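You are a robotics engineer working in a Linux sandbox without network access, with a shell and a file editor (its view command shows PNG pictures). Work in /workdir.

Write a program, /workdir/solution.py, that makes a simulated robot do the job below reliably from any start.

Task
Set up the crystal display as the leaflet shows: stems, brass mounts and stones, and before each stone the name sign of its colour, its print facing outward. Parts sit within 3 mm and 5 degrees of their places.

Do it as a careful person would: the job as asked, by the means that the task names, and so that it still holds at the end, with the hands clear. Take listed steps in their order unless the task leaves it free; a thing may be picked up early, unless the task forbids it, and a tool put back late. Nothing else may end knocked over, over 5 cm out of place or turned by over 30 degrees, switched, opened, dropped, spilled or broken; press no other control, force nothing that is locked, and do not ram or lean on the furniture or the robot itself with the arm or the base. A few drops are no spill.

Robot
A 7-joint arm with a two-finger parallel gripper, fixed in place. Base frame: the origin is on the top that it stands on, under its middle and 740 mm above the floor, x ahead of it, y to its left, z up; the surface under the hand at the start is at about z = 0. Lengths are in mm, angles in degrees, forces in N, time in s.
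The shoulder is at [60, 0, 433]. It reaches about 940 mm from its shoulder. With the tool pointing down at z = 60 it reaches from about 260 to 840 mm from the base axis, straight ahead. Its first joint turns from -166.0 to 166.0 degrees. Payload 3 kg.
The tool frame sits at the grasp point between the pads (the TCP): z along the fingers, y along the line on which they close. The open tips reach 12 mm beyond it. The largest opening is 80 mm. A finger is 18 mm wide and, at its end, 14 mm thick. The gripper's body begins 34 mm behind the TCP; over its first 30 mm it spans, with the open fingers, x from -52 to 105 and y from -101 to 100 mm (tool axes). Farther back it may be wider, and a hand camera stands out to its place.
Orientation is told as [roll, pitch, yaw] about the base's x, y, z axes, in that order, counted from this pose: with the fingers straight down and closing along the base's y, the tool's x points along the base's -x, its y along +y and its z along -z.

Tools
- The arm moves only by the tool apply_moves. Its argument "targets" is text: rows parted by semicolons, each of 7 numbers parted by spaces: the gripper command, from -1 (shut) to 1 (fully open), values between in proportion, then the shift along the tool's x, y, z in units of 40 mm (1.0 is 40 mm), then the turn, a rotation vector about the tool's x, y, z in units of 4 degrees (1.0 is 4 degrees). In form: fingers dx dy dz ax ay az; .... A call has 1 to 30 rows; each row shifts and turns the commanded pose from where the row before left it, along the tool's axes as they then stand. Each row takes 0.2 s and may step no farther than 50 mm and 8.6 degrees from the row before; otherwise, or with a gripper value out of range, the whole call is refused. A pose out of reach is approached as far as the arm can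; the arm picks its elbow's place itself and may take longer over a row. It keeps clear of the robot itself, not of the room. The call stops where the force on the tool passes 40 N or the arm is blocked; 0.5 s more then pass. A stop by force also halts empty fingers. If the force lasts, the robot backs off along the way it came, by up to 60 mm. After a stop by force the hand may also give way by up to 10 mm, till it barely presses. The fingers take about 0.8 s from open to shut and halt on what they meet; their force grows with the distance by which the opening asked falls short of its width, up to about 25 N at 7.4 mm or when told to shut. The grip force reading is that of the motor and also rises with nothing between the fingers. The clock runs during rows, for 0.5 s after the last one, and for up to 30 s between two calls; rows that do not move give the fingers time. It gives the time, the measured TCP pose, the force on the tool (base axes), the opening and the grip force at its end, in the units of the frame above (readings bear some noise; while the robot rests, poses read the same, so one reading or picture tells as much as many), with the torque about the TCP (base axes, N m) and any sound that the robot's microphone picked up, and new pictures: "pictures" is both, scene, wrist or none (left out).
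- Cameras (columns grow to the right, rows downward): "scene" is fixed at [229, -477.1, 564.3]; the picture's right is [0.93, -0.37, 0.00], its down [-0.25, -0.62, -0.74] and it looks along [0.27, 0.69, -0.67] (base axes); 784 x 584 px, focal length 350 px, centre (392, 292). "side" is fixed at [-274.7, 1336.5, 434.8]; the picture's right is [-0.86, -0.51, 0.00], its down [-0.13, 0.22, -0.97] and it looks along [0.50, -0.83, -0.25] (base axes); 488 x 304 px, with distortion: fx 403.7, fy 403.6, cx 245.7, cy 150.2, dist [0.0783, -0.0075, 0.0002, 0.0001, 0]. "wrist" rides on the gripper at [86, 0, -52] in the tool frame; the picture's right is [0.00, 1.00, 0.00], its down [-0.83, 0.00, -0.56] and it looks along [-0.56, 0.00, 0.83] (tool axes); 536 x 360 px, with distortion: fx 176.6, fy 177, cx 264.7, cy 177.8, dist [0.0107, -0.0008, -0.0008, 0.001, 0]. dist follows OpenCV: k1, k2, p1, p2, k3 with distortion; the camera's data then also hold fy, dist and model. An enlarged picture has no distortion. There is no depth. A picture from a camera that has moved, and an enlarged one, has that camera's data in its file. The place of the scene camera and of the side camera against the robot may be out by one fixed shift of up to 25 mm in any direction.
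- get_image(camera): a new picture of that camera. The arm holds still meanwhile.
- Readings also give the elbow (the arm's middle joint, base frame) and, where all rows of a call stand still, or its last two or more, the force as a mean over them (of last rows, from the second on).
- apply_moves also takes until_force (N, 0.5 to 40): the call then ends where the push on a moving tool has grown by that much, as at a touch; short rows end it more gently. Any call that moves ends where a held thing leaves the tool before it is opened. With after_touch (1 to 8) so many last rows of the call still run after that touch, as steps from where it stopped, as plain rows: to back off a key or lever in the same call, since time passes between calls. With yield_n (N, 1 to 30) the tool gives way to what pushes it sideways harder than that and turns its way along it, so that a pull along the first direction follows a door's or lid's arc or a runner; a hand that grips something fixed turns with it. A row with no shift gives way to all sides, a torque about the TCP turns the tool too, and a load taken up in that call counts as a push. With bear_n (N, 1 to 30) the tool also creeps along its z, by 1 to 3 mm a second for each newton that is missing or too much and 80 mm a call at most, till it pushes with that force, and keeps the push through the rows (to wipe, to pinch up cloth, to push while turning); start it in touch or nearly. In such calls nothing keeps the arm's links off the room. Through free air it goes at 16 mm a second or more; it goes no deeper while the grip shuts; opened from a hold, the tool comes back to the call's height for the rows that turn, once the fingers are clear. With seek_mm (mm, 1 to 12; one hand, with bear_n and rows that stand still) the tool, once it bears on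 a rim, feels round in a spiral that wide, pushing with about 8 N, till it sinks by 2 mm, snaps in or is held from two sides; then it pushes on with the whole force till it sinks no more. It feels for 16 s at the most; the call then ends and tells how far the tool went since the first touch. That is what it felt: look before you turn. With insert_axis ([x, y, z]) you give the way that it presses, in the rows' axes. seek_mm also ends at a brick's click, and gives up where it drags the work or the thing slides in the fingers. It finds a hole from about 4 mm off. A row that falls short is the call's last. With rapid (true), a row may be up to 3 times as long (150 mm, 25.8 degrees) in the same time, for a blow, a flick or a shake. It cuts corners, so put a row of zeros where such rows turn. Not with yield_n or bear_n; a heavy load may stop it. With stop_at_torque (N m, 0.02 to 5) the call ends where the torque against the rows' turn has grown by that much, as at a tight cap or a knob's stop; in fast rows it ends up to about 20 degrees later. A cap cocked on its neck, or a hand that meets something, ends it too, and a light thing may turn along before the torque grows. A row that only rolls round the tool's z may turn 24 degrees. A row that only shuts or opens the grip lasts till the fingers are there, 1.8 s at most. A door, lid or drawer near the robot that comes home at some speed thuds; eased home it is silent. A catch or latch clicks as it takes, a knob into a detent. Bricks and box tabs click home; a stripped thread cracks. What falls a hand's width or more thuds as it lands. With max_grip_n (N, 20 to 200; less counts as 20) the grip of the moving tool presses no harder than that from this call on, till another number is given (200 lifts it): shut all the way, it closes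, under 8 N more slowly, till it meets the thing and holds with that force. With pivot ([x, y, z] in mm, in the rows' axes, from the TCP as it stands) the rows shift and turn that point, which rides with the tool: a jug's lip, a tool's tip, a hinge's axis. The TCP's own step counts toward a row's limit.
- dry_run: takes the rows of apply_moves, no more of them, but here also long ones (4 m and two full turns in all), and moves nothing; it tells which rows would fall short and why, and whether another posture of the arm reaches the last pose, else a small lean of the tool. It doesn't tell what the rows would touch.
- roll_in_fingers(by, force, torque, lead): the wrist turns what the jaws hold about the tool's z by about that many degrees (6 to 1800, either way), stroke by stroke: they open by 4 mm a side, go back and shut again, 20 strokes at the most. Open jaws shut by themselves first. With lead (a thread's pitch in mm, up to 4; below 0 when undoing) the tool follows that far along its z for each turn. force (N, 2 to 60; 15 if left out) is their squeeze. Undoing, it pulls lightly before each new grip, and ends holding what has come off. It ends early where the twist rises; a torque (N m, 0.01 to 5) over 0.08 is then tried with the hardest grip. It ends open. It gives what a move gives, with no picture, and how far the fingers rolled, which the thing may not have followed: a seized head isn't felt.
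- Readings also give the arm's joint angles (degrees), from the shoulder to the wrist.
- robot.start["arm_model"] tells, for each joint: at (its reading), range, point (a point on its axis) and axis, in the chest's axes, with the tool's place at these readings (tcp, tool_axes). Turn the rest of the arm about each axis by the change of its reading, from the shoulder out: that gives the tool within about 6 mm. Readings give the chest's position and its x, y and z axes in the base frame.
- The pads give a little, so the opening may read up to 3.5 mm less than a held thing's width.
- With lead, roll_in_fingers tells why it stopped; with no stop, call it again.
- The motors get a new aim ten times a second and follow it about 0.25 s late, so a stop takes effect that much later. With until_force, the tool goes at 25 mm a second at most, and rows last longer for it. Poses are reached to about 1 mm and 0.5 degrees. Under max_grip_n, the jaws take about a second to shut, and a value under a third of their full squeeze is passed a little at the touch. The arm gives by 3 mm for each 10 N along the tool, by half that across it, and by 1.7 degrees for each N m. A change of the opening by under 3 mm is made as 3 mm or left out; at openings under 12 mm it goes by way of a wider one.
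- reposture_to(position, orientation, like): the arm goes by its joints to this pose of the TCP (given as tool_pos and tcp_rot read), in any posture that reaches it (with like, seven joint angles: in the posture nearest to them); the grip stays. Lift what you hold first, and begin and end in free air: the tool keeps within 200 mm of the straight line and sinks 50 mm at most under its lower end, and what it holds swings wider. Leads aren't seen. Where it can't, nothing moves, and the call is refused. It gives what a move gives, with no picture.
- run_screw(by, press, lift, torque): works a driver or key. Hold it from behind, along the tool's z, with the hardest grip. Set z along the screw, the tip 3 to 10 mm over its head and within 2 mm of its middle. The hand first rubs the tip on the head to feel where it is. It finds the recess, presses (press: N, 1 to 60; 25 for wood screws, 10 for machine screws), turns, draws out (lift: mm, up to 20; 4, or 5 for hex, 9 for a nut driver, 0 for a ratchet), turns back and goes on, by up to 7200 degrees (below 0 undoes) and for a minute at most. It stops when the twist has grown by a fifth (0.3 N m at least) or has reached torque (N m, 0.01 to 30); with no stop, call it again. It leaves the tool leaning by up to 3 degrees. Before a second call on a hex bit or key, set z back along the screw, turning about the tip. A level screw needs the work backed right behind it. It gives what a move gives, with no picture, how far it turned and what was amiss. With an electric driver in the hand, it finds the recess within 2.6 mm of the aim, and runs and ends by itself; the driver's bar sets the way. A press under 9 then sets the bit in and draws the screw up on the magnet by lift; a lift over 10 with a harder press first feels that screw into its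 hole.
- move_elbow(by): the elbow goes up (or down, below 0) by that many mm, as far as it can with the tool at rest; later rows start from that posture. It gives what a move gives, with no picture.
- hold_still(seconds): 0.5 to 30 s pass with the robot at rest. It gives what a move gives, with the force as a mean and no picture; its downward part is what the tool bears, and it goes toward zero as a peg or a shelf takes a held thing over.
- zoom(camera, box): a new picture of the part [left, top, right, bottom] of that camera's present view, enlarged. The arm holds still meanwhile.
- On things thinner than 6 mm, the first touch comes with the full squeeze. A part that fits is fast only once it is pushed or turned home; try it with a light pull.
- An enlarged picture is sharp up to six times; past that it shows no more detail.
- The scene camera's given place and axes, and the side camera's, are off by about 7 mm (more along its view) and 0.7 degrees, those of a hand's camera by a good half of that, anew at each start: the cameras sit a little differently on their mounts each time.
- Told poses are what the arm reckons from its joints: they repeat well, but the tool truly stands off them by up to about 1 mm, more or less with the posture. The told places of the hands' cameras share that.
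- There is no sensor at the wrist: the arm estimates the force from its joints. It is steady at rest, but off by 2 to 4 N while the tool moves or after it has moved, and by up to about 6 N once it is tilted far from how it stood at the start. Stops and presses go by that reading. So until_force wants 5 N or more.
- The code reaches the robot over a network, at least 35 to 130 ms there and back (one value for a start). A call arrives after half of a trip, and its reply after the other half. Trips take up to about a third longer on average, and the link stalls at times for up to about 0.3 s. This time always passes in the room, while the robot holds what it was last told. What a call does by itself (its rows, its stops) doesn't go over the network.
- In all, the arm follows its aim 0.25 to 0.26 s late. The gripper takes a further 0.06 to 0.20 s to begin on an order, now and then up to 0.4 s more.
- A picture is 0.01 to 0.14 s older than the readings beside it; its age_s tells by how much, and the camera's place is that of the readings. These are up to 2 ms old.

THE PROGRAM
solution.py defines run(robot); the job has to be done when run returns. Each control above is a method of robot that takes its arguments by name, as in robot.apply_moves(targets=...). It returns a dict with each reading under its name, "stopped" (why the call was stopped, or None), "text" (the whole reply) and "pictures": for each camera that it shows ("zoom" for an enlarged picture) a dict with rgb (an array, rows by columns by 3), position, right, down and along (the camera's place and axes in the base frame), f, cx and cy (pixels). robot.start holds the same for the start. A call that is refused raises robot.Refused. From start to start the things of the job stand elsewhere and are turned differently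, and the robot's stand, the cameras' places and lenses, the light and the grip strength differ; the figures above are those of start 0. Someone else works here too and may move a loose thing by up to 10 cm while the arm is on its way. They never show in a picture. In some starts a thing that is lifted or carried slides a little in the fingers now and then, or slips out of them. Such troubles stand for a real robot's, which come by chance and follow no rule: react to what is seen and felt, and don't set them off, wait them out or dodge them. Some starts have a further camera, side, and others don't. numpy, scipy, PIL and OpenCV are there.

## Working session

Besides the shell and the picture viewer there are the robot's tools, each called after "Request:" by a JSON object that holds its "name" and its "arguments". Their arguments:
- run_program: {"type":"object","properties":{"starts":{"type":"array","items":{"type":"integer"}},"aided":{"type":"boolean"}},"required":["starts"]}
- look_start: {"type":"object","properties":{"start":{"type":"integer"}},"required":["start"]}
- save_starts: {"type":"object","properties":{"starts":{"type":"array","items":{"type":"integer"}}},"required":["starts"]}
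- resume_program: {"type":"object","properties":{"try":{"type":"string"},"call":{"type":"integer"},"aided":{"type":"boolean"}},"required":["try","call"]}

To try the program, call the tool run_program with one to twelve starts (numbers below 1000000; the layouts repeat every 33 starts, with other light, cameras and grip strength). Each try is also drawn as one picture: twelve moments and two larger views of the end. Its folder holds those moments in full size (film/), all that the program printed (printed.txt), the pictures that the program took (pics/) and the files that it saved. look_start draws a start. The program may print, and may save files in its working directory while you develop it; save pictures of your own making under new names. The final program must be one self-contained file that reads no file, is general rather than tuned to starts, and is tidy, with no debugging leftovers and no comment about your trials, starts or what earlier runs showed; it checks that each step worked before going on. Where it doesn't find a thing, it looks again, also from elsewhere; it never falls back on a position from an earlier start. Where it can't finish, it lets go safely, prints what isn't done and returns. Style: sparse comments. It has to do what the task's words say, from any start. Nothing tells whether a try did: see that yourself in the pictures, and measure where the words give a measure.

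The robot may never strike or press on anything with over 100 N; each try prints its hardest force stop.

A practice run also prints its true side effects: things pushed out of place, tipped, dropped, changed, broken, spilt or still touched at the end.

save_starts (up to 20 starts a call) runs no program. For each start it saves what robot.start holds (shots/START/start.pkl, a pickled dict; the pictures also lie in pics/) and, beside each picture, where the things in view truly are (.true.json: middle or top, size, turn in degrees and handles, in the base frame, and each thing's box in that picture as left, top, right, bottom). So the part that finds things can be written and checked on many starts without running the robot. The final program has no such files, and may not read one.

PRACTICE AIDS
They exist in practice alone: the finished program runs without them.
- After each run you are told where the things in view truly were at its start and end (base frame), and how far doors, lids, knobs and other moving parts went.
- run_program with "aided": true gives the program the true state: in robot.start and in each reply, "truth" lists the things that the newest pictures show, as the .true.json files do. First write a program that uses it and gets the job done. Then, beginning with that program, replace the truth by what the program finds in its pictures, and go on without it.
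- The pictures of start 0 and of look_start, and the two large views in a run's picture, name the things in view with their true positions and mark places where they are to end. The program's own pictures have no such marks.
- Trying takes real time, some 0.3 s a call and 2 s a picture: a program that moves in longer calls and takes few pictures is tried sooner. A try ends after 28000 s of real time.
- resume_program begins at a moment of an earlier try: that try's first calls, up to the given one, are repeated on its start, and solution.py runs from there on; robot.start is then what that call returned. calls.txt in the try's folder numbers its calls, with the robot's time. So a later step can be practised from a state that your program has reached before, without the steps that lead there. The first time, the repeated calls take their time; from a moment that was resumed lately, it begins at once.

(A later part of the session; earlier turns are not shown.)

Request:
{"name": "run_program", "arguments": {"starts": [198,200,201,202,203,204,205,206,207,208,209,210]}}

```text
start 198: the program ran to its end; ended at 1371 s after 893 calls; force stops 0; side effects: none; picture: runs/043_start198/film.png
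truly, at the start (base frame, mm): short brass stem middle [435.0, 438.0, 42.0], turned -89.0 degrees; brass mount middle [207.0, 419.0, 13.0], turned -126.0 degrees; purple amethyst stone middle [151.0, -256.0, 33.0], turned -136.0 degrees; purple name sign middle [317.0, -65.0, 28.0], turned -95.0 degrees; medium brass stem middle [434.0, 538.0, 57.0], turned -89.0 degrees; brass mount middle [310.0, 667.0, 13.0], turned -10.0 degrees; pink rose quartz stone middle [445.0, -210.0, 22.0], turned -93.0 degrees; pink name sign middle [396.0, -73.0, 28.0], turned -95.0 degrees; long brass stem middle [434.0, 588.0, 72.0], turned -89.0 degrees; brass mount middle [164.0, 537.0, 13.0], turned -126.0 degrees; green malachite stone middle [405.0, -331.0, 29.0], turned 68.0 degrees; green name sign middle [237.0, -58.0, 28.0], turned -95.0 degrees; medium brass stem middle [436.0, 388.0, 57.0], turned -89.0 degrees; brass mount middle [531.0, 617.0, 13.0], turned -121.0 degrees; blue lapis stone middle [244.0, -230.0, 35.0], turned 173.0 degrees; blue name sign middle [357.0, -69.0, 28.0], turned -95.0 degrees
truly, at the end (base frame, mm): short brass stem middle [298.0, 46.0, 44.0], turned -71.0 degrees; brass mount middle [298.0, 46.0, 75.0], turned 174.0 degrees; purple amethyst stone middle [299.0, 294.0, 114.0], turned 30.0 degrees; purple name sign middle [246.0, 294.0, 40.0], turned -90.0 degrees; medium brass stem middle [298.0, 232.0, 59.0], turned -75.0 degrees; brass mount middle [298.0, 109.0, 105.0], turned 22.0 degrees; pink rose quartz stone middle [298.0, 231.0, 133.0], turned 45.0 degrees; pink name sign middle [246.0, 232.0, 40.0], turned -90.0 degrees; long brass stem middle [297.0, 170.0, 74.0], turned 75.0 degrees; brass mount middle [298.0, 232.0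, 105.0], turned -155.0 degrees; green malachite stone middle [298.0, 169.0, 170.0], turned 159.0 degrees; green name sign middle [246.0, 170.0, 40.0], turned -90.0 degrees; medium brass stem middle [298.0, 108.0, 59.0], turned -150.0 degrees; brass mount middle [297.0, 170.0, 134.0], turned -65.0 degrees; blue lapis stone middle [299.0, 108.0, 147.0], turned 90.0 degrees; blue name sign middle [246.0, 108.0, 40.0], turned -90.0 degrees
Trouble: the blue sign stayed behind
Trouble: the 60 mm stem stayed behind
Trouble: the mount is not where it was
Trouble: the pink stone is not where it was
Trouble: the blue stone is not where it was

start 200: the program ran to its end; ended at 1122 s after 783 calls; force stops 0; side effects: none; picture: runs/043_start200/film.png
truly, at the start (base frame, mm): short brass stem middle [316.0, 264.0, 42.0], turned -43.0 degrees; brass mount middle [483.0, 82.0, 13.0], turned -18.0 degrees; purple amethyst stone middle [849.0, -290.0, 33.0], turned -75.0 degrees; purple name sign middle [605.0, -203.0, 28.0], turned -55.0 degrees; medium brass stem middle [244.0, 332.0, 57.0], turned -43.0 degrees; brass mount middle [262.0, -17.0, 13.0], turned -83.0 degrees; pink rose quartz stone middle [630.0, -355.0, 22.0], turned 109.0 degrees; pink name sign middle [670.0, -157.0, 28.0], turned -55.0 degrees; long brass stem middle [207.0, 366.0, 72.0], turned -43.0 degrees; brass mount middle [124.0, 300.0, 13.0], turned 141.0 degrees; green malachite stone middle [850.0, -164.0, 29.0], turned -111.0 degrees; green name sign middle [539.0, -249.0, 28.0], turned -55.0 degrees; medium brass stem middle [353.0, 229.0, 57.0], turned -43.0 degrees; brass mount middle [456.0, 358.0, 13.0], turned 89.0 degrees; blue lapis stone middle [709.0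, -251.0, 35.0], turned -28.0 degrees; blue name sign middle [637.0, -180.0, 28.0], turned -55.0 degrees
truly, at the end (base frame, mm): short brass stem middle [531.0, -110.0, 44.0], turned -135.0 degrees; brass mount middle [532.0, -110.0, 75.0], turned -47.0 degrees; purple amethyst stone middle [357.0, 65.0, 114.0], turned 135.0 degrees; purple name sign middle [319.0, 28.0, 40.0], turned -44.0 degrees; medium brass stem middle [400.0, 21.0, 59.0], turned -120.0 degrees; brass mount middle [356.0, 65.0, 74.0], turned -39.0 degrees; pink rose quartz stone middle [401.0, 22.0, 133.0], turned -72.0 degrees; pink name sign middle [363.0, -15.0, 40.0], turned -45.0 degrees; long brass stem middle [444.0, -22.0, 74.0], turned -119.0 degrees; brass mount middle [444.0, -22.0, 134.0], turned 92.0 degrees; green malachite stone middle [444.0, -22.0, 170.0], turned 55.0 degrees; green name sign middle [408.0, -59.0, 40.0], turned -45.0 degrees; medium brass stem middle [488.0, -67.0, 59.0], turned -60.0 degrees; brass mount middle [488.0, -66.0, 105.0], turned 29.0 degrees; blue lapis stone middle [489.0, -67.0, 147.0], turned -45.0 degrees; blue name sign middle [451.0, -103.0, 40.0], turned -45.0 degrees
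Trouble: the mount is not where it was

start 201: the program ran to its end; ended at 1104 s after 772 calls; force stops 0; side effects: none; picture: runs/043_start201/film.png
truly, at the start (base frame, mm): short brass stem middle [316.0, 254.0, 42.0], turned -39.0 degrees; brass mount middle [424.0, 178.0, 13.0], turned 111.0 degrees; purple amethyst stone middle [717.0, -298.0, 33.0], turned 53.0 degrees; purple name sign middle [608.0, -132.0, 28.0], turned -48.0 degrees; medium brass stem middle [238.0, 317.0, 57.0], turned -39.0 degrees; brass mount middle [484.0, 113.0, 13.0], turned 138.0 degrees; pink rose quartz stone middle [323.0, -227.0, 22.0], turned -112.0 degrees; pink name sign middle [667.0, -78.0, 28.0], turned -48.0 degrees; long brass stem middle [199.0, 348.0, 72.0], turned -39.0 degrees; brass mount middle [352.0, 339.0, 13.0], turned 65.0 degrees; green malachite stone middle [528.0, 23.0, 29.0], turned 141.0 degrees; green name sign middle [549.0, -186.0, 28.0], turned -48.0 degrees; medium brass stem middle [355.0, 222.0, 57.0], turned -39.0 degrees; brass mount middle [223.0, 211.0, 13.0], turned -23.0 degrees; blue lapis stone middle [476.0, -257.0, 35.0], turned 34.0 degrees; blue name sign middle [637.0, -105.0, 28.0], turned -48.0 degrees
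truly, at the end (base frame, mm): short brass stem middle [497.0, -75.0, 44.0], turned -135.0 degrees; brass mount middle [321.0, 100.0, 74.0], turned 81.0 degrees; purple amethyst stone middle [322.0, 100.0, 114.0], turned -105.0 degrees; purple name sign middle [284.0, 64.0, 40.0], turned -45.0 degrees; medium brass stem middle [365.0, 57.0, 59.0], turned -60.0 degrees; brass mount middle [497.0, -75.0, 75.0], turned 152.0 degrees; pink rose quartz stone middle [366.0, 57.0, 133.0], turned -68.0 degrees; pink name sign middle [328.0, 20.0, 40.0], turned -45.0 degrees; long brass stem middle [409.0, 13.0, 74.0], turned -120.0 degrees; brass mount middle [409.0, 13.0, 134.0], turned 21.0 degrees; green malachite stone middle [409.0, 11.0, 170.0], turned 173.0 degrees; green name sign middle [372.0, -24.0, 40.0], turned -45.0 degrees; medium brass stem middle [453.0, -31.0, 59.0], turned -75.0 degrees; brass mount middle [453.0, -31.0, 105.0], turned -84.0 degrees; blue lapis stone middle [453.0, -33.0, 147.0], turned 45.0 degrees; blue name sign middle [416.0, -67.0, 40.0], turned -45.0 degrees

start 202: the program ran to its end; ended at 1118 s after 763 calls; force stops 0; side effects: none; picture: runs/043_start202/film.png
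truly, at the start (base frame, mm): short brass stem middle [410.0, 425.0, 42.0], turned -92.0 degrees; brass mount middle [144.0, 402.0, 13.0], turned -124.0 degrees; purple amethyst stone middle [305.0, -210.0, 33.0], turned 103.0 degrees; purple name sign middle [260.0, -53.0, 28.0], turned -93.0 degrees; medium brass stem middle [413.0, 525.0, 57.0], turned -92.0 degrees; brass mount middle [516.0, 401.0, 13.0], turned 77.0 degrees; pink rose quartz stone middle [409.0, 20.0, 22.0], turned 174.0 degrees; pink name sign middle [339.0, -57.0, 28.0], turned -93.0 degrees; long brass stem middle [415.0, 574.0, 72.0], turned -92.0 degrees; brass mount middle [208.0, 557.0, 13.0], turned 10.0 degrees; green malachite stone middle [144.0, -266.0, 29.0], turned -73.0 degrees; green name sign middle [180.0, -49.0, 28.0], turned -93.0 degrees; medium brass stem middle [409.0, 375.0, 57.0], turned -92.0 degrees; brass mount middle [399.0, 239.0, 13.0], turned -30.0 degrees; blue lapis stone middle [320.0, -137.0, 35.0], turned -114.0 degrees; blue name sign middle [299.0, -55.0, 28.0], turned -93.0 degrees
truly, at the end (base frame, mm): short brass stem middle [298.0, 46.0, 44.0], turned -105.0 degrees; brass mount middle [298.0, 46.0, 74.0], turned 131.0 degrees; purple amethyst stone middle [299.0, 295.0, 114.0], turned -150.0 degrees; purple name sign middle [246.0, 294.0, 40.0], turned -90.0 degrees; medium brass stem middle [297.0, 232.0, 59.0], turned 75.0 degrees; brass mount middle [298.0, 108.0, 105.0], turned -13.0 degrees; pink rose quartz stone middle [297.0, 232.0, 133.0], turned -170.0 degrees; pink name sign middle [246.0, 232.0, 40.0], turned -90.0 degrees; long brass stem middle [298.0, 170.0, 74.0], turned 75.0 degrees; brass mount middle [297.0, 170.0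, 134.0], turned 9.0 degrees; green malachite stone middle [297.0, 170.0, 170.0], turned 46.0 degrees; green name sign middle [246.0, 170.0, 40.0], turned -90.0 degrees; medium brass stem middle [298.0, 108.0, 59.0], turned -150.0 degrees; brass mount middle [298.0, 295.0, 74.0], turned 12.0 degrees; blue lapis stone middle [297.0, 108.0, 147.0], turned -90.0 degrees; blue name sign middle [246.0, 108.0, 40.0], turned -90.0 degrees
Trouble: the mount is not where it was

start 203: the program ran to its end; ended at 1171 s after 781 calls; force stops 0; side effects: none; picture: runs/043_start203/film.png
truly, at the start (base frame, mm): short brass stem middle [427.0, 10.0, 42.0], turned -90.0 degrees; brass mount middle [610.0, 16.0, 13.0], turned -46.0 degrees; purple amethyst stone middle [120.0, -446.0, 33.0], turned 83.0 degrees; purple name sign middle [319.0, -514.0, 28.0], turned -113.0 degrees; medium brass stem middle [427.0, 110.0, 57.0], turned -90.0 degrees; brass mount middle [341.0, 203.0, 13.0], turned 115.0 degrees; pink rose quartz stone middle [261.0, -671.0, 22.0], turned 103.0 degrees; pink name sign middle [393.0, -545.0, 28.0], turned -113.0 degrees; long brass stem middle [427.0, 160.0, 72.0], turned -90.0 degrees; brass mount middle [546.0, 0.0, 13.0], turned 2.0 degrees; green malachite stone middle [517.0, -596.0, 29.0], turned 138.0 degrees; green name sign middle [246.0, -483.0, 28.0], turned -113.0 degrees; medium brass stem middle [427.0, -40.0, 57.0], turned -90.0 degrees; brass mount middle [167.0, -123.0, 13.0], turned 110.0 degrees; blue lapis stone middle [399.0, -677.0, 35.0], turned -157.0 degrees; blue name sign middle [356.0, -530.0, 28.0], turned -113.0 degrees
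truly, at the end (base frame, mm): short brass stem middle [298.0, -354.0, 44.0], turned -180.0 degrees; brass mount middle [297.0, -168.0, 104.0], turned 105.0 degrees; purple amethyst stone middle [297.0, -105.0, 114.0], turned 30.0 degrees; purple name sign middle [246.0, -106.0, 40.0], turned -90.0 degrees; medium brass stem middle [298.0, -168.0, 59.0], turned -165.0 degrees; brass mount middle [299.0, -292.0, 105.0], turned 39.0 degrees; pink rose quartz stone middle [298.0, -169.0, 133.0], turned -61.0 degrees; pink name sign middle [246.0, -168.0, 40.0], turned -90.0 degrees; long brass stem middle [298.0, -230.0, 74.0], turned -166.0 degrees; brass mount middle [298.0, -106.0, 74.0], turned -43.0 degrees; green malachite stone middle [299.0, -229.0, 170.0], turned 152.0 degrees; green name sign middle [246.0, -230.0, 40.0], turned -90.0 degrees; medium brass stem middle [298.0, -292.0, 59.0], turned -120.0 degrees; brass mount middle [299.0, -354.0, 75.0], turned 112.0 degrees; blue lapis stone middle [299.0, -292.0, 147.0], turned 180.0 degrees; blue name sign middle [246.0, -292.0, 40.0], turned -90.0 degrees

start 204: the program ran to its end; ended at 1083 s after 760 calls; force stops 0; side effects: none; picture: runs/043_start204/film.png
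truly, at the start (base frame, mm): short brass stem middle [251.0, 335.0, 42.0], turned -44.0 degrees; brass mount middle [464.0, 116.0, 13.0], turned -59.0 degrees; purple amethyst stone middle [529.0, 39.0, 33.0], turned -148.0 degrees; purple name sign middle [573.0, -54.0, 28.0], turned -45.0 degrees; medium brass stem middle [179.0, 405.0, 57.0], turned -44.0 degrees; brass mount middle [217.0, -18.0, 13.0], turned 155.0 degrees; pink rose quartz stone middle [755.0, 70.0, 22.0], turned -102.0 degrees; pink name sign middle [630.0, 3.0, 28.0], turned -45.0 degrees; long brass stem middle [143.0, 439.0, 72.0], turned -44.0 degrees; brass mount middle [59.0, 457.0, 13.0], turned 27.0 degrees; green malachite stone middle [621.0, -216.0, 29.0], turned 35.0 degrees; green name sign middle [517.0, -111.0, 28.0], turned -45.0 degrees; medium brass stem middle [286.0, 300.0, 57.0], turned -44.0 degrees; brass mount middle [175.0, 165.0, 13.0], turned -10.0 degrees; blue lapis stone middle [537.0, -317.0, 35.0], turned 84.0 degrees; blue name sign middle [601.0, -26.0, 28.0], turned -45.0 degrees
truly, at the end (base frame, mm): short brass stem middle [461.0, -40.0, 44.0], turned -150.0 degrees; brass mount middle [461.0, -40.0, 75.0], turned -74.0 degrees; purple amethyst stone middle [285.0, 135.0, 114.0], turned -165.0 degrees; purple name sign middle [249.0, 99.0, 40.0], turned -45.0 degrees; medium brass stem middle [329.0, 92.0, 59.0], turned -60.0 degrees; brass mount middle [418.0, 4.0, 105.0], turned 140.0 degrees; pink rose quartz stone middle [331.0, 92.0, 133.0], turned -23.0 degrees; pink name sign middle [292.0, 55.0, 40.0], turned -46.0 degrees; long brass stem middle [373.0, 48.0, 74.0], turned -120.0 degrees; brass mount middle [373.0, 48.0, 134.0],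 turned -79.0 degrees; green malachite stone middle [374.0, 47.0, 170.0], turned 50.0 degrees; green name sign middle [337.0, 11.0, 40.0], turned -45.0 degrees; medium brass stem middle [417.0, 4.0, 59.0], turned -105.0 degrees; brass mount middle [286.0, 136.0, 74.0], turned 50.0 degrees; blue lapis stone middle [419.0, 4.0, 147.0], turned 135.0 degrees; blue name sign middle [381.0, -33.0, 40.0], turned -45.0 degrees
Trouble: the yellow sign stayed behind

start 205: the program ran to its end; ended at 1196 s after 789 calls; force stops 0; side effects: none; picture: runs/043_start205/film.png
truly, at the start (base frame, mm): short brass stem middle [752.0, 175.0, 42.0], turned -136.0 degrees; brass mount middle [457.0, 280.0, 13.0], turned -157.0 degrees; purple amethyst stone middle [175.0, -283.0, 33.0], turned 51.0 degrees; purple name sign middle [331.0, -119.0, 28.0], turned -136.0 degrees; medium brass stem middle [824.0, 245.0, 57.0], turned -136.0 degrees; brass mount middle [437.0, 207.0, 13.0], turned -120.0 degrees; pink rose quartz stone middle [285.0, 77.0, 22.0], turned 99.0 degrees; pink name sign middle [387.0, -177.0, 28.0], turned -136.0 degrees; long brass stem middle [860.0, 280.0, 72.0], turned -136.0 degrees; brass mount middle [635.0, 371.0, 13.0], turned 95.0 degrees; green malachite stone middle [530.0, -36.0, 29.0], turned -6.0 degrees; green name sign middle [276.0, -61.0, 28.0], turned -136.0 degrees; medium brass stem middle [716.0, 140.0, 57.0], turned -136.0 degrees; brass mount middle [813.0, -1.0, 13.0], turned -72.0 degrees; blue lapis stone middle [210.0, -176.0, 35.0], turned -59.0 degrees; blue name sign middle [359.0, -148.0, 28.0], turned -136.0 degrees
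truly, at the end (base frame, mm): short brass stem middle [384.0, -37.0, 44.0], turned 45.0 degrees; brass mount middle [516.0, 95.0, 104.0], turned -127.0 degrees; purple amethyst stone middle [561.0, 139.0, 114.0], turned 165.0 degrees; purple name sign middle [523.0, 175.0, 40.0], turned -135.0 degrees; medium brass stem middle [516.0, 94.0, 59.0], turned -135.0 degrees; brass mount middle [384.0, -37.0, 74.0], turned -180.0 degrees; pink rose quartz stone middle [516.0, 95.0, 133.0], turned 76.0 degrees; pink name sign middle [480.0, 132.0, 40.0], turned -135.0 degrees; long brass stem middle [472.0, 51.0, 74.0], turned 60.0 degrees; brass mount middle [472.0, 50.0, 134.0], turned 64.0 degrees; green malachite stone middle [472.0, 50.0, 170.0], turned 7.0 degrees; green name sign middle [435.0, 88.0, 40.0], turned -135.0 degrees; medium brass stem middle [428.0, 7.0, 59.0], turned -165.0 degrees; brass mount middle [428.0, 7.0, 105.0], turned 4.0 degrees; blue lapis stone middle [429.0, 7.0, 147.0], turned -45.0 degrees; blue name sign middle [391.0, 44.0, 40.0], turned -135.0 degrees
Trouble: the yellow stone is not where it was
Trouble: things have been moved
Trouble: things have been moved

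start 206: the program ran to its end; ended at 1181 s after 747 calls; force stops 0; side effects: none; picture: runs/043_start206/film.png
truly, at the start (base frame, mm): short brass stem middle [430.0, 270.0, 42.0], turned -93.0 degrees; brass mount middle [242.0, 280.0, 13.0], turned -140.0 degrees; purple amethyst stone middle [308.0, -315.0, 33.0], turned 78.0 degrees; purple name sign middle [245.0, -216.0, 28.0], turned -89.0 degrees; medium brass stem middle [436.0, 370.0, 57.0], turned -93.0 degrees; brass mount middle [399.0, 531.0, 13.0], turned -99.0 degrees; pink rose quartz stone middle [135.0, -396.0, 22.0], turned 139.0 degrees; pink name sign middle [325.0, -215.0, 28.0], turned -89.0 degrees; long brass stem middle [439.0, 420.0, 72.0], turned -93.0 degrees; brass mount middle [160.0, 475.0, 13.0], turned -127.0 degrees; green malachite stone middle [441.0, 31.0, 29.0], turned -67.0 degrees; green name sign middle [165.0, -217.0, 28.0], turned -89.0 degrees; medium brass stem middle [427.0, 220.0, 57.0], turned -93.0 degrees; brass mount middle [402.0, 110.0, 13.0], turned -15.0 degrees; blue lapis stone middle [80.0, -292.0, 35.0], turned 160.0 degrees; blue name sign middle [285.0, -216.0, 28.0], turned -89.0 degrees
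truly, at the end (base frame, mm): short brass stem middle [298.0, -54.0, 44.0], turned -105.0 degrees; brass mount middle [298.0, 193.0, 74.0], turned -151.0 degrees; purple amethyst stone middle [299.0, 194.0, 114.0], turned -150.0 degrees; purple name sign middle [246.0, 194.0, 40.0], turned -90.0 degrees; medium brass stem middle [298.0, 132.0, 59.0], turned -45.0 degrees; brass mount middle [298.0, 8.0, 105.0], turned -160.0 degrees; pink rose quartz stone middle [299.0, 133.0, 133.0], turned -83.0 degrees; pink name sign middle [246.0, 132.0, 40.0], turned -90.0 degrees; long brass stem middle [298.0, 69.0, 74.0], turned -75.0 degrees; brass mount middle [298.0, 133.0, 104.0], turned -142.0 degrees; green malachite stone middle [299.0, 69.0, 170.0], turned -36.0 degrees; green name sign middle [246.0, 70.0, 40.0], turned -90.0 degrees; medium brass stem middle [298.0, 8.0, 59.0], turned -165.0 degrees; brass mount middle [298.0, -54.0, 75.0], turned -105.0 degrees; blue lapis stone middle [299.0, 8.0, 147.0], turned -180.0 degrees; blue name sign middle [246.0, 8.0, 40.0], turned -90.0 degrees
Trouble: the mount is not where it was

start 207: the program ran to its end; ended at 1143 s after 766 calls; force stops 0; side effects: none; picture: runs/043_start207/film.png
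truly, at the start (base frame, mm): short brass stem middle [348.0, 81.0, 42.0], turned -85.0 degrees; brass mount middle [206.0, 49.0, 13.0], turned 158.0 degrees; purple amethyst stone middle [128.0, -535.0, 33.0], turned 153.0 degrees; purple name sign middle [264.0, -406.0, 28.0], turned -94.0 degrees; medium brass stem middle [340.0, 180.0, 57.0], turned -85.0 degrees; brass mount middle [373.0, 299.0, 13.0], turned -160.0 degrees; pink rose quartz stone middle [276.0, -597.0, 22.0], turned -168.0 degrees; pink name sign middle [343.0, -411.0, 28.0], turned -94.0 degrees; long brass stem middle [336.0, 230.0, 72.0], turned -85.0 degrees; brass mount middle [177.0, 167.0, 13.0], turned -100.0 degrees; green malachite stone middle [179.0, -622.0, 29.0], turned -141.0 degrees; green name sign middle [184.0, -401.0, 28.0], turned -94.0 degrees; medium brass stem middle [352.0, 31.0, 57.0], turned -85.0 degrees; brass mount middle [556.0, 221.0, 13.0], turned 157.0 degrees; blue lapis stone middle [69.0, -324.0, 35.0], turned 14.0 degrees; blue name sign middle [303.0, -409.0, 28.0], turned -94.0 degrees
truly, at the end (base frame, mm): short brass stem middle [248.0, -304.0, 44.0], turned -150.0 degrees; brass mount middle [248.0, -56.0, 74.0], turned 129.0 degrees; purple amethyst stone middle [249.0, -56.0, 114.0], turned -30.0 degrees; purple name sign middle [196.0, -56.0, 40.0], turned -90.0 degrees; medium brass stem middle [249.0, -118.0, 59.0], turned -105.0 degrees; brass mount middle [249.0, -118.0, 104.0], turned -177.0 degrees; pink rose quartz stone middle [248.0, -119.0, 133.0], turned 89.0 degrees; pink name sign middle [196.0, -118.0, 40.0], turned -90.0 degrees; long brass stem middle [248.0, -180.0, 74.0], turned -165.0 degrees; brass mount middle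 [248.0, -304.0, 74.0], turned 157.0 degrees; green malachite stone middle [249.0, -181.0, 170.0], turned 69.0 degrees; green name sign middle [196.0, -180.0, 40.0], turned -90.0 degrees; medium brass stem middle [248.0, -242.0, 59.0], turned -150.0 degrees; brass mount middle [248.0, -242.0, 105.0], turned -83.0 degrees; blue lapis stone middle [248.0, -241.0, 147.0], turned 90.0 degrees; blue name sign middle [196.0, -242.0, 40.0], turned -90.0 degrees

start 208: the program ran to its end; ended at 1096 s after 776 calls; force stops 0; side effects: none; picture: runs/043_start208/film.png
truly, at the start (base frame, mm): short brass stem middle [247.0, 290.0, 42.0], turned -45.0 degrees; brass mount middle [207.0, 196.0, 13.0], turned -42.0 degrees; purple amethyst stone middle [600.0, -265.0, 33.0], turned 176.0 degrees; purple name sign middle [572.0, -129.0, 28.0], turned -41.0 degrees; medium brass stem middle [177.0, 360.0, 57.0], turned -45.0 degrees; brass mount middle [461.0, 110.0, 13.0], turned 27.0 degrees; pink rose quartz stone middle [713.0, -113.0, 22.0], turned 21.0 degrees; pink name sign middle [624.0, -69.0, 28.0], turned -41.0 degrees; long brass stem middle [141.0, 396.0, 72.0], turned -45.0 degrees; brass mount middle [348.0, 475.0, 13.0], turned 87.0 degrees; green malachite stone middle [466.0, -415.0, 29.0], turned 142.0 degrees; green name sign middle [519.0, -190.0, 28.0], turned -41.0 degrees; medium brass stem middle [283.0, 254.0, 57.0], turned -45.0 degrees; brass mount middle [301.0, 400.0, 13.0], turned -92.0 degrees; blue lapis stone middle [516.0, -276.0, 35.0], turned 22.0 degrees; blue name sign middle [598.0, -99.0, 28.0], turned -41.0 degrees
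truly, at the end (base frame, mm): short brass stem middle [461.0, -40.0, 44.0], turned -150.0 degrees; brass mount middle [286.0, 135.0, 74.0], turned -41.0 degrees; purple amethyst stone middle [286.0, 135.0, 114.0], turned -166.0 degrees; purple name sign middle [248.0, 99.0, 40.0], turned -45.0 degrees; medium brass stem middle [330.0, 92.0, 59.0], turned -46.0 degrees; brass mount middle [461.0, -40.0, 75.0], turned 12.0 degrees; pink rose quartz stone middle [331.0, 91.0, 133.0], turned 111.0 degrees; pink name sign middle [292.0, 55.0, 40.0], turned -45.0 degrees; long brass stem middle [373.0, 48.0, 74.0], turned -120.0 degrees; brass mount middle [417.0, 4.0, 105.0], turned 12.0 degrees; green malachite stone middle [372.0, 48.0, 170.0], turned -172.0 degrees; green name sign middle [337.0, 11.0, 40.0], turned -45.0 degrees; medium brass stem middle [417.0, 4.0, 59.0], turned -105.0 degrees; brass mount middle [330.0, 92.0, 104.0], turned -152.0 degrees; blue lapis stone middle [418.0, 4.0, 147.0], turned 45.0 degrees; blue name sign middle [381.0, -33.0, 40.0], turned -45.0 degrees

start 209: the program ran to its end; ended at 1050 s after 712 calls; force stops 0; side effects: none; picture: runs/043_start209/film.png
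truly, at the start (base frame, mm): short brass stem middle [301.0, 279.0, 42.0], turned -45.0 degrees; brass mount middle [391.0, 363.0, 13.0], turned 148.0 degrees; purple amethyst stone middle [784.0, -132.0, 33.0], turned -37.0 degrees; purple name sign middle [604.0, -150.0, 28.0], turned -43.0 degrees; medium brass stem middle [230.0, 350.0, 57.0], turned -45.0 degrees; brass mount middle [424.0, 176.0, 13.0], turned -80.0 degrees; pink rose quartz stone middle [729.0, -193.0, 22.0], turned -56.0 degrees; pink name sign middle [658.0, -92.0, 28.0], turned -43.0 degrees; long brass stem middle [194.0, 385.0, 72.0], turned -45.0 degrees; brass mount middle [53.0, 294.0, 13.0], turned 170.0 degrees; green malachite stone middle [863.0, -197.0, 29.0], turned -178.0 degrees; green name sign middle [549.0, -209.0, 28.0], turned -43.0 degrees; medium brass stem middle [336.0, 244.0, 57.0], turned -45.0 degrees; brass mount middle [90.0, 416.0, 13.0], turned -62.0 degrees; blue lapis stone middle [437.0, -275.0, 35.0], turned -95.0 degrees; blue name sign middle [631.0, -121.0, 28.0], turned -43.0 degrees
truly, at the end (base frame, mm): short brass stem middle [497.0, -75.0, 44.0], turned -135.0 degrees; brass mount middle [497.0, -75.0, 75.0], turned 57.0 degrees; purple amethyst stone middle [321.0, 100.0, 114.0], turned -165.0 degrees; purple name sign middle [284.0, 64.0, 40.0], turned -45.0 degrees; medium brass stem middle [365.0, 57.0, 59.0], turned -74.0 degrees; brass mount middle [321.0, 100.0, 74.0], turned -49.0 degrees; pink rose quartz stone middle [364.0, 57.0, 133.0], turned 170.0 degrees; pink name sign middle [328.0, 20.0, 40.0], turned -45.0 degrees; long brass stem middle [408.0, 13.0, 74.0], turned -120.0 degrees; brass mount middle [452.0, -31.0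, 105.0], turned 65.0 degrees; green malachite stone middle [409.0, 13.0, 170.0], turned 1.0 degrees; green name sign middle [372.0, -24.0, 40.0], turned -45.0 degrees; medium brass stem middle [452.0, -31.0, 59.0], turned -90.0 degrees; brass mount middle [408.0, 13.0, 134.0], turned -152.0 degrees; blue lapis stone middle [453.0, -31.0, 147.0], turned -45.0 degrees; blue name sign middle [415.0, -68.0, 40.0], turned -45.0 degrees

start 210: the program ran to its end; ended at 1224 s after 845 calls; force stops 0; side effects: none; picture: runs/043_start210/film.png
truly, at the start (base frame, mm): short brass stem middle [297.0, 239.0, 42.0], turned -49.0 degrees; brass mount middle [255.0, -15.0, 13.0], turned 87.0 degrees; purple amethyst stone middle [823.0, -120.0, 33.0], turned 11.0 degrees; purple name sign middle [641.0, -192.0, 28.0], turned -47.0 degrees; medium brass stem middle [232.0, 315.0, 57.0], turned -49.0 degrees; brass mount middle [280.0, 394.0, 13.0], turned 79.0 degrees; pink rose quartz stone middle [886.0, -182.0, 22.0], turned 101.0 degrees; pink name sign middle [699.0, -138.0, 28.0], turned -47.0 degrees; long brass stem middle [199.0, 353.0, 72.0], turned -49.0 degrees; brass mount middle [173.0, 217.0, 13.0], turned 50.0 degrees; green malachite stone middle [680.0, -304.0, 29.0], turned -87.0 degrees; green name sign middle [582.0, -247.0, 28.0], turned -47.0 degrees; medium brass stem middle [329.0, 201.0, 57.0], turned -49.0 degrees; brass mount middle [439.0, 109.0, 13.0], turned -173.0 degrees; blue lapis stone middle [409.0, -235.0, 35.0], turned 158.0 degrees; blue name sign middle [670.0, -165.0, 28.0], turned -47.0 degrees
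truly, at the end (base frame, mm): short brass stem middle [532.0, -110.0, 44.0], turned -165.0 degrees; brass mount middle [532.0, -110.0, 75.0], turned 103.0 degrees; purple amethyst stone middle [355.0, 65.0, 114.0], turned -165.0 degrees; purple name sign middle [320.0, 29.0, 40.0], turned -45.0 degrees; medium brass stem middle [400.0, 21.0, 59.0], turned -30.0 degrees; brass mount middle [488.0, -67.0, 105.0], turned 4.0 degrees; pink rose quartz stone middle [401.0, 22.0, 133.0], turned -76.0 degrees; pink name sign middle [363.0, -16.0, 40.0], turned -45.0 degrees; long brass stem middle [444.0, -22.0, 74.0], turned -120.0 degrees; brass mount middle [125.0, 169.0, 13.0], turned 50.0 degrees; green malachite stone middle [680.0, -304.0, 29.0], turned -87.0 degrees; green name sign middle [407.0, -59.0, 40.0], turned -45.0 degrees; medium brass stem middle [488.0, -66.0, 59.0], turned -90.0 degrees; brass mount middle [356.0, 66.0, 74.0], turned 173.0 degrees; blue lapis stone middle [488.0, -68.0, 147.0], turned 135.0 degrees; blue name sign middle [451.0, -104.0, 40.0], turned -45.0 degrees
Trouble: the green sign stayed behind
Trouble: the mount is not where it was
Not done: mount
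Not done: green stone
```

View /workdir/runs/043_start210/film.png

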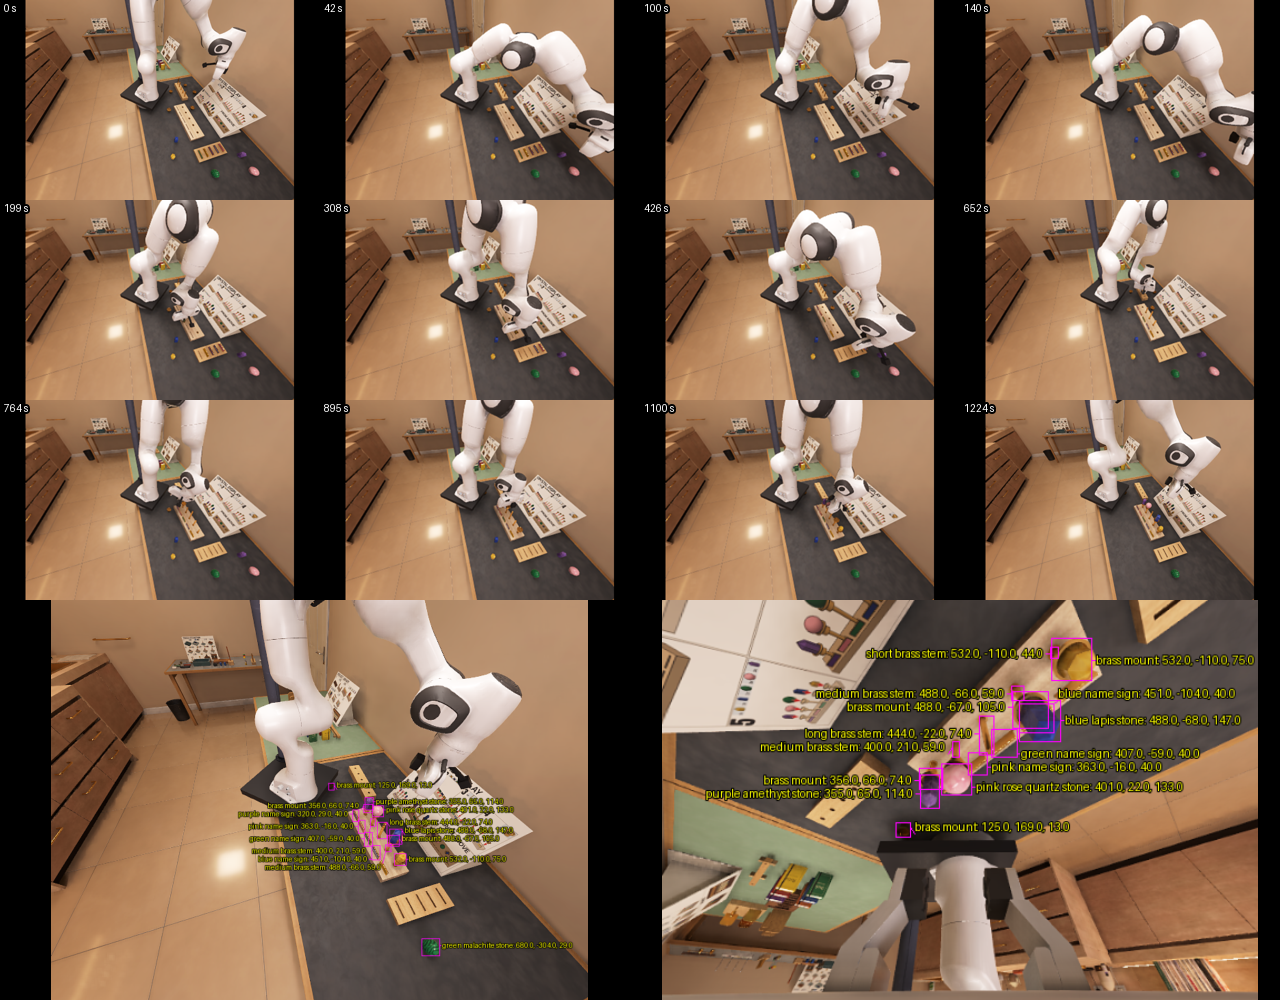

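```bash
cd /workdir; cat src/55_grasp.py
```

```text
# ---------------------------------------------------------------- choosing grasps

HOVER = 22.0


def shortfall(gap, enough):
    return np.maximum(0, 1 - gap / enough) ** 2


def within_reach(poses):
    wrist = poses[:, :3, 3] - 207 * poses[:, :3, 2]
    return np.linalg.norm(wrist - SHOULDER, axis=1) < 810


class Visit(NamedTuple):
    """How the tool takes or sets down a part; both ways lead from that spot out into free air."""
    cost: float
    turn: float
    at: np.ndarray
    empty: list
    loaded: list
    q_empty: np.ndarray
    q_loaded: np.ndarray


class Site:
    """A pose at which a part is taken or set down, among the things around it."""

    def __init__(self, scene, part, T, rise, margin, seat=None, avoid=()):
        self.kind, self.T, self.rise, self.margin, self.seat, self.avoid = part.kind, T, rise, margin, seat, avoid
        self.blocks, self.low = scene.blocks(part) + scene.room, [scene.low]
        self.own = [b.moved(T) for b in part.shape.blocks]
        self.turned = np.array([T @ upright(0, 0, 0, t) for t in part.kind.turns])

    def drop(self, grip):
        return 0.0 if self.seat is None else grip.drop

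    def screen(self, grip, helds):
        """Tool poses for each hold and each turn of the part, and what they cost the hand alone."""
        poses = (self.turned @ np.linalg.inv(helds)[:, None]).reshape(-1, 4, 4)
        poses[:, 2, 3] += self.drop(grip)
        tilt = np.degrees(np.arccos(np.clip(-poses[:, 2, 2], -1, 1)))
        costs = np.where((tilt < 72) & (abs(poses[:, 2, 1]) < 0.35) & within_reach(poses), (tilt / 42) ** 2, np.inf)
        costs += 6 * abs(poses[:, 2, 1])
        for T, price in self.avoid:
            costs[(abs(poses - T)[:, :3] < [0.2, 0.2, 0.2, 20]).all((1, 2))] += price
        for balls, blocks, least, price in (
                (finger_balls(grip.width + 2 * self.margin), self.blocks, 0.8, lambda gap: 2 * shortfall(gap, 5)),
                (HAND_BALLS, self.blocks, 2.5, lambda gap: 3 * shortfall(gap, 10) + shortfall(gap, 30)),
                (OPEN_HAND, GUARDED, 0.8, lambda gap: shortfall(gap, 8)),
                (HAND_BALLS, self.own * (self.seat is None), 1.5, lambda gap: 0)):
            i = np.isfinite(costs)
            gap = hand_gaps(poses[i], balls, blocks)
            costs[i] += np.where(gap > least, price(gap), np.inf)
        return poses.reshape(len(helds), -1, 4, 4), costs.reshape(len(helds), -1)

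    def leg(self, start, way, balls, load, blocks):
        """The end of a straight way out into free air, its least clearance and its length."""
        steps = np.arange(0, 230, 10.0)
        poses = np.array([shifted(start, way * s) for s in steps])
        gap, free = free_gaps(poses, balls, blocks), hand_gaps(poses, balls, self.low)
        if load is not None:
            gap = np.minimum(gap, hand_gaps(poses, load, self.blocks))
            free = np.minimum(free, hand_gaps(poses, load, self.low))
        passable = np.minimum.accumulate(gap) > 0.8
        k = np.argmax(np.minimum(np.minimum(gap, free), 22) * (steps > 10) - 0.03 * steps - 99 * ~passable)
        price = steps[k] / 300 + 2 * shortfall(min(gap[k], free[k]), 20) + 2 * shortfall(gap[:k + 1].min(), 6)
        return poses[k], price if passable[k] and gap[k] > 6 else np.inf

    def hidden(self, tool, held):
        """How much of the seat the camera can't see from a tool pose."""
        pts = self.seat + ring(12, 0, 8)
        eye = (tool @ CAMERA)[:3, 3]
        blocks = [b.moved(tool @ held) for b in self.kind.shape.blocks] + [b.grown(-1) for b in self.blocks]
        return np.any([b.hides(eye, pts) for b in blocks], 0).mean()

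    def ways(self, at, held, grip):
        spread, shut = hand_balls(grip.width + 2 * self.margin), hand_balls(grip.width)
        pts = apply(held, self.kind.shape.points)
        depth = -pts[abs(pts[:, 0]) < max(abs(pts[:, 0]).min() + 1, 30), 2].min()
        back = shifted(at, -max(depth + 20, 12) * at[:3, 2])
        risen = shifted(at, (self.rise - self.drop(grip)) * Z)
        if min(free_gaps(np.linspace(at, back, 6), spread, self.blocks).min(),
               free_gaps(np.linspace(at, risen, 6), shut, self.blocks).min()) < 0.8:
            return None
        cost, paths = 0.0, []
        for start, balls, load, blocks in ((back, spread, None, self.blocks + self.own),
                                           (risen, shut, balls_of(self.kind.shape, held), self.blocks)):
            options = []
            for way in (Z, -at[:3, 2], unit(Z - at[:3, 2]))[:1 + 2 * (at[2, 2] > -0.995)]:
                end, price = self.leg(start, way, balls, load, blocks)
                if load is not None and self.seat is not None:
                    price += 3 * min(self.hidden(T, held) for T in (start, end)) ** 2
                options.append((price, [start, end]))
            price, path = min(options, key=lambda o: o[0])
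            cost, paths = cost + price, paths + [path]
        return (cost, paths) if cost < np.inf else None

    def visit(self, grip, held, start=None, limit=np.inf):
        """The best way to hold the part here, with the part at the pose held in the tool."""
        (poses,), (costs,) = self.screen(grip, held[None])
        ranked = []
        for i in np.nonzero(costs < limit)[0]:
            found = best_postures([poses[i]], self.blocks, start)
            if found:
                ranked.append((costs[i] + found[0][0], i))
        best, tried = None, 0
        for floor, i in sorted(ranked):
            if floor > (best.cost if best else limit) or tried == 4:
                break
            ways = self.ways(poses[i], held, grip)
            if not ways:
                continue
            price, (empty, loaded) = ways
            chain = [poses[i]] + empty + empty[:1] + [poses[i]] + loaded
            for effort, trail in best_postures(chain, self.blocks, start):
                tried += 1
                if not best or costs[i] + price + effort < best.cost:
                    best = Visit(costs[i] + price + effort, self.kind.turns[i], poses[i], empty, loaded,
                                 trail[2], trail[-1])
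        return best

    def hold(self, grip, tilt):
        """The part's pose in the tool, which keeps its fingertips off the top that the part lies on."""
        held, lean = grip.held(tilt), lean_of(self.T)
        if lean < 30:
            return held
        slant = np.radians(np.sign(tilt) * (abs(tilt) - lean))
        up = np.array([np.sin(slant), 0, -np.cos(slant)])
        above = apply(self.T, grip.spot)[2] - apply(self.T, self.kind.shape.points)[:, 2].min()
        sunk = (apply(held, grip.spot) - [[9, 0, 12], [-9, 0, 12]]) @ up
        return shifted(held, -up * max(0.0, sunk.max() + 1.5 - above))


class Transfer(NamedTuple):
    cost: float
    grip: Grip
    held: np.ndarray
    take: Visit
    leave: Visit


def plan_transfer(source, target, start=None, patience=25):
    """The best grasp that serves at both sites; the awkward ones are tried only if the plain ones serve badly."""
    best, tilts = None, np.arange(-175, 180, 5)
    tilts = tilts[(abs(abs(tilts) - lean_of(source.T)) < 72) & (abs(abs(tilts) - lean_of(target.T)) < 72)]
    for plain in (True, False):
        options = []
        for grip in source.kind.grips:
            some = tilts[((tilts % 10 == 0) & (grip.cost < 2)) == plain]
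            if len(some) and not (best and grip.cost > best.cost - 1.5):
                helds = np.array([source.hold(grip, tilt) for tilt in some])
                first, second = (site.screen(grip, helds)[1].min(1) for site in (source, target))
                options += [(grip.cost + a + b, b, grip, held) for a, b, held in zip(first, second, helds)
                            if a + b < np.inf]
        for floor, rest, grip, held in sorted(options, key=lambda o: o[0])[:patience * (1 if plain else 3)]:
            limit = best.cost - grip.cost - 0.4 if best else np.inf
            if best and floor > best.cost - 1.2:
                break
            take = source.visit(grip, held, start, limit - rest - 0.4)
            leave = take and target.visit(grip, held, take.q_loaded, limit - take.cost)
            if leave and (not best or grip.cost + take.cost + leave.cost < best.cost):
                best = Transfer(grip.cost + take.cost + leave.cost, grip, held, take, leave)
        if best and best.cost < 5.5:
            break
    return best


def roominess(scene, part, pts):
    """How free and how easy to reach some spots on the mat are."""
    blocks = scene.blocks(part) + [b.grown(25) for b in scene.base.blocks]
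    room = np.min([b.distance(pts * [1, 1, 0] + z * Z) for b in blocks for z in (15, 85)], 0)
    reach = abs(np.linalg.norm(pts[:, :2] - SHOULDER[:2], axis=1) - 470)
    return np.where(scene.on_mat(pts, 70), np.minimum(room, 130), -90) - 0.5 * np.maximum(reach - 90, 0)


def pressed(part):
    """Signs and stems are drawn along under the fingertips; other parts are pushed from the side."""
    return part.kind.name in ('sign', 'stem')


def touches(scene, part, rng, count=12000):
    """Random tool poses with the shut fingers at a part, ways to go from there, and the spots that touch."""
    square = np.radians([yaw_of(t.T) for t in scene.things] + [np.degrees(np.arctan2(*part.T[1::-1, 2]))])
    headings = np.where(rng.random((2, count)) < 0.4, rng.uniform(0, 2 * np.pi, (2, count)),
                        rng.choice(square, (2, count)) + np.pi / 2 * rng.integers(0, 4, (2, count)))
    tilts = np.radians(rng.choice([0, 0, 0, 7, -7, 15, -15, 30, -30, 42, -42, 55, -55], count))
    poses, ways = np.tile(np.eye(4), (count, 1, 1)), about_z(headings[1])[:, :, 0]
    poses[:, :3, :3] = about_z(headings[0]) @ Rotation.from_rotvec(np.outer(tilts, Y)).as_matrix() @ DOWN
    tips = np.c_[np.where(tilts, -9 * np.sign(tilts), rng.uniform(-7, 7, count)), rng.uniform(-11, 11, count),
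                 np.full(count, 12.0)]
    balls = balls_of(part.shape, part.T)
    balls = rng.choice(balls[balls[:, 2] > balls[:, 2].max() - 1.5] if part.holder else balls, count)
    if pressed(part):
        poses[:, :3, 3] = balls[:, :3] + balls[:, 3:] * Z - np.einsum('nij,nj->ni', poses[:, :3, :3], tips)
        return poses, ways, tips
    poses[:, :3, 3] = balls[:, :3] - 22 * ways + rng.uniform(-10, 10, (count, 3))
    poses[:, 2, 3] = part.points[:, 2].min() + 1.5 + 12 * np.cos(tilts) + 9 * abs(np.sin(tilts))
    ahead = poses.copy()
    ahead[:, :3, 3] += 10 * ways
    before, after = (hand_gaps(p, finger_balls(0), part.blocks) for p in (poses, ahead))
    return [a[(before > 2) & (after < -2)] for a in (poses, ways, tips)]


def moved(T, shifts):
    return [shifted(T, s) for s in shifts]


def best_stroke(options, blocks, start):
    """Joints to begin at and the tool poses for the best of some strokes, each a merit, a first and a last pose."""
    balls, lifts = hand_balls(0), np.outer(np.arange(0, 81, 10.0), Z)
    for merit, first, last in sorted(options, key=lambda o: -o[0])[:150]:
        if merit > -np.inf and min(free_gaps(moved(T, lifts), balls, blocks).min() for T in (first, last)) > 1.2:
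            stroke = [shifted(first, lifts[-1]), first, last, shifted(last, lifts[-1])]
            for _, trail in best_postures(stroke[::-1], blocks, start):
                return trail[-1], stroke
    return None


def plan_push(scene, part, start, rng, far):
    """A stroke by which shut fingers move a loose part: far, or to more room."""
    blocks, balls, load = scene.blocks(part) + scene.room, hand_balls(0), balls_of(part.shape, part.T)
    steps = np.r_[0:20:4, 20:161:10].astype(float)
    poses, ways, tips = touches(scene, part, rng)
    clear, options = free_gaps(poses, balls, blocks), []
    for k in np.nonzero((clear > 1.2) & (hand_gaps(poses, HAND_BALLS, part.blocks) > 2))[0][:500]:
        T, shifts = poses[k], np.outer(steps, ways[k])
        axis = part.T[:3, 2]
        lag = (shifts - np.outer(shifts @ axis, axis)) / 2 * (part.kind.name == 'stem')
        free = ((free_gaps(moved(T, shifts), balls, blocks) > 1.2)
                & (hand_gaps(moved(pose(2 * Z), shifts - lag), load, blocks) > -1.5)
                & (abs(tips[k] - 12 * Z - lag @ T[:3, :3]) < [10.5, 14.5, 0.7]).all(1))
        room = roominess(scene, part, part.middle + shifts - lag)
        gain = room - room[0] + steps * far
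        merits = np.where(np.minimum.accumulate(free) & (gain > 1.5), gain - 0.02 * steps, -np.inf)
        aside = abs(np.cross(ways[k], part.middle - T[:3, 3])[2]) * (0.05 if pressed(part) else 1)
        options.append((merits.max() + min(clear[k], 3) - aside - angle(T[:3, 2], -Z) / 15,
                        T, shifted(T, shifts[merits.argmax()])))
    return best_stroke(options, blocks, start)


def plan_righting(scene, sign, gain, start, rng):
    """A stroke by which shut fingers draw the top of a leaning sign back over its foot."""
    blocks = scene.blocks(sign) + scene.room
    firsts, _, tips = touches(scene, sign, rng, 5000)
    lasts = pose(-gain * sign.sway) @ firsts
    clear = np.minimum(*[free_gaps(poses, hand_balls(0), blocks) for poses in (firsts, lasts)])
    merits = np.minimum(clear, 15) - 40 * firsts[:, 2, 2] - 0.5 * np.hypot(tips[:, 0], abs(tips[:, 1]) - 5)
    return best_stroke(zip(np.where(clear > 1.2, merits, -np.inf), firsts, lasts), blocks, start)


def plan_view(scene, pts, distance, start, balls, wish):
    """A posture from which the camera sees some points from about that far; wish prices the line of sight."""
    middle, blocks = pts.mean(0), scene.blocks() + scene.room
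    options = []
    for yaw, tilt, scale in itertools.product(every(30), (-30, -10, 10, 30), (1, 1.35, 1.8)):
        R = turn(Z, yaw) @ turn(Y, tilt) @ DOWN
        for slant in (38, 20):
            sight = R @ turn(Y, -slant) @ Z
            T = pose(middle - sight * distance * scale - R @ CAMERA[:3, 3], R)
            options.append((wish(sight) + 3 * (scale - 1) + 0.4 * (slant < 30), T))
    poses = np.array([T for _, T in options])
    fine = within_reach(poses) & (free_gaps(poses, balls, blocks + [scene.low]) > 22)
    best = np.inf, None
    for cost, T in sorted((o for o, ok in zip(options, fine) if ok), key=lambda o: o[0]):
        if cost > best[0] - 0.3:
            break
        eye = (T @ CAMERA)[:3, 3]
        cost += 8 * np.any([b.grown(-1).hides(eye, pts) for b in blocks], 0).mean()
        if cost < best[0] - 0.3:
            for effort, trail in best_postures([T], blocks, start):
                best = min(best, (cost + effort, trail[0]), key=lambda b: b[0])
    return best[1]


def along(way, within=15):
    return lambda sight: (angle(sight, way) / within) ** 2


def unlike(sights):
    return lambda sight: (angle(sight, -Z) / 50) ** 2 + 12 * sum(shortfall(angle(sight, s), 55) for s in sights)


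def facing(*normals):
    return lambda sight: 25 * shortfall(max(-sight @ n for n in normals), 0.6) + (angle(sight, -Z) / 90) ** 2
```

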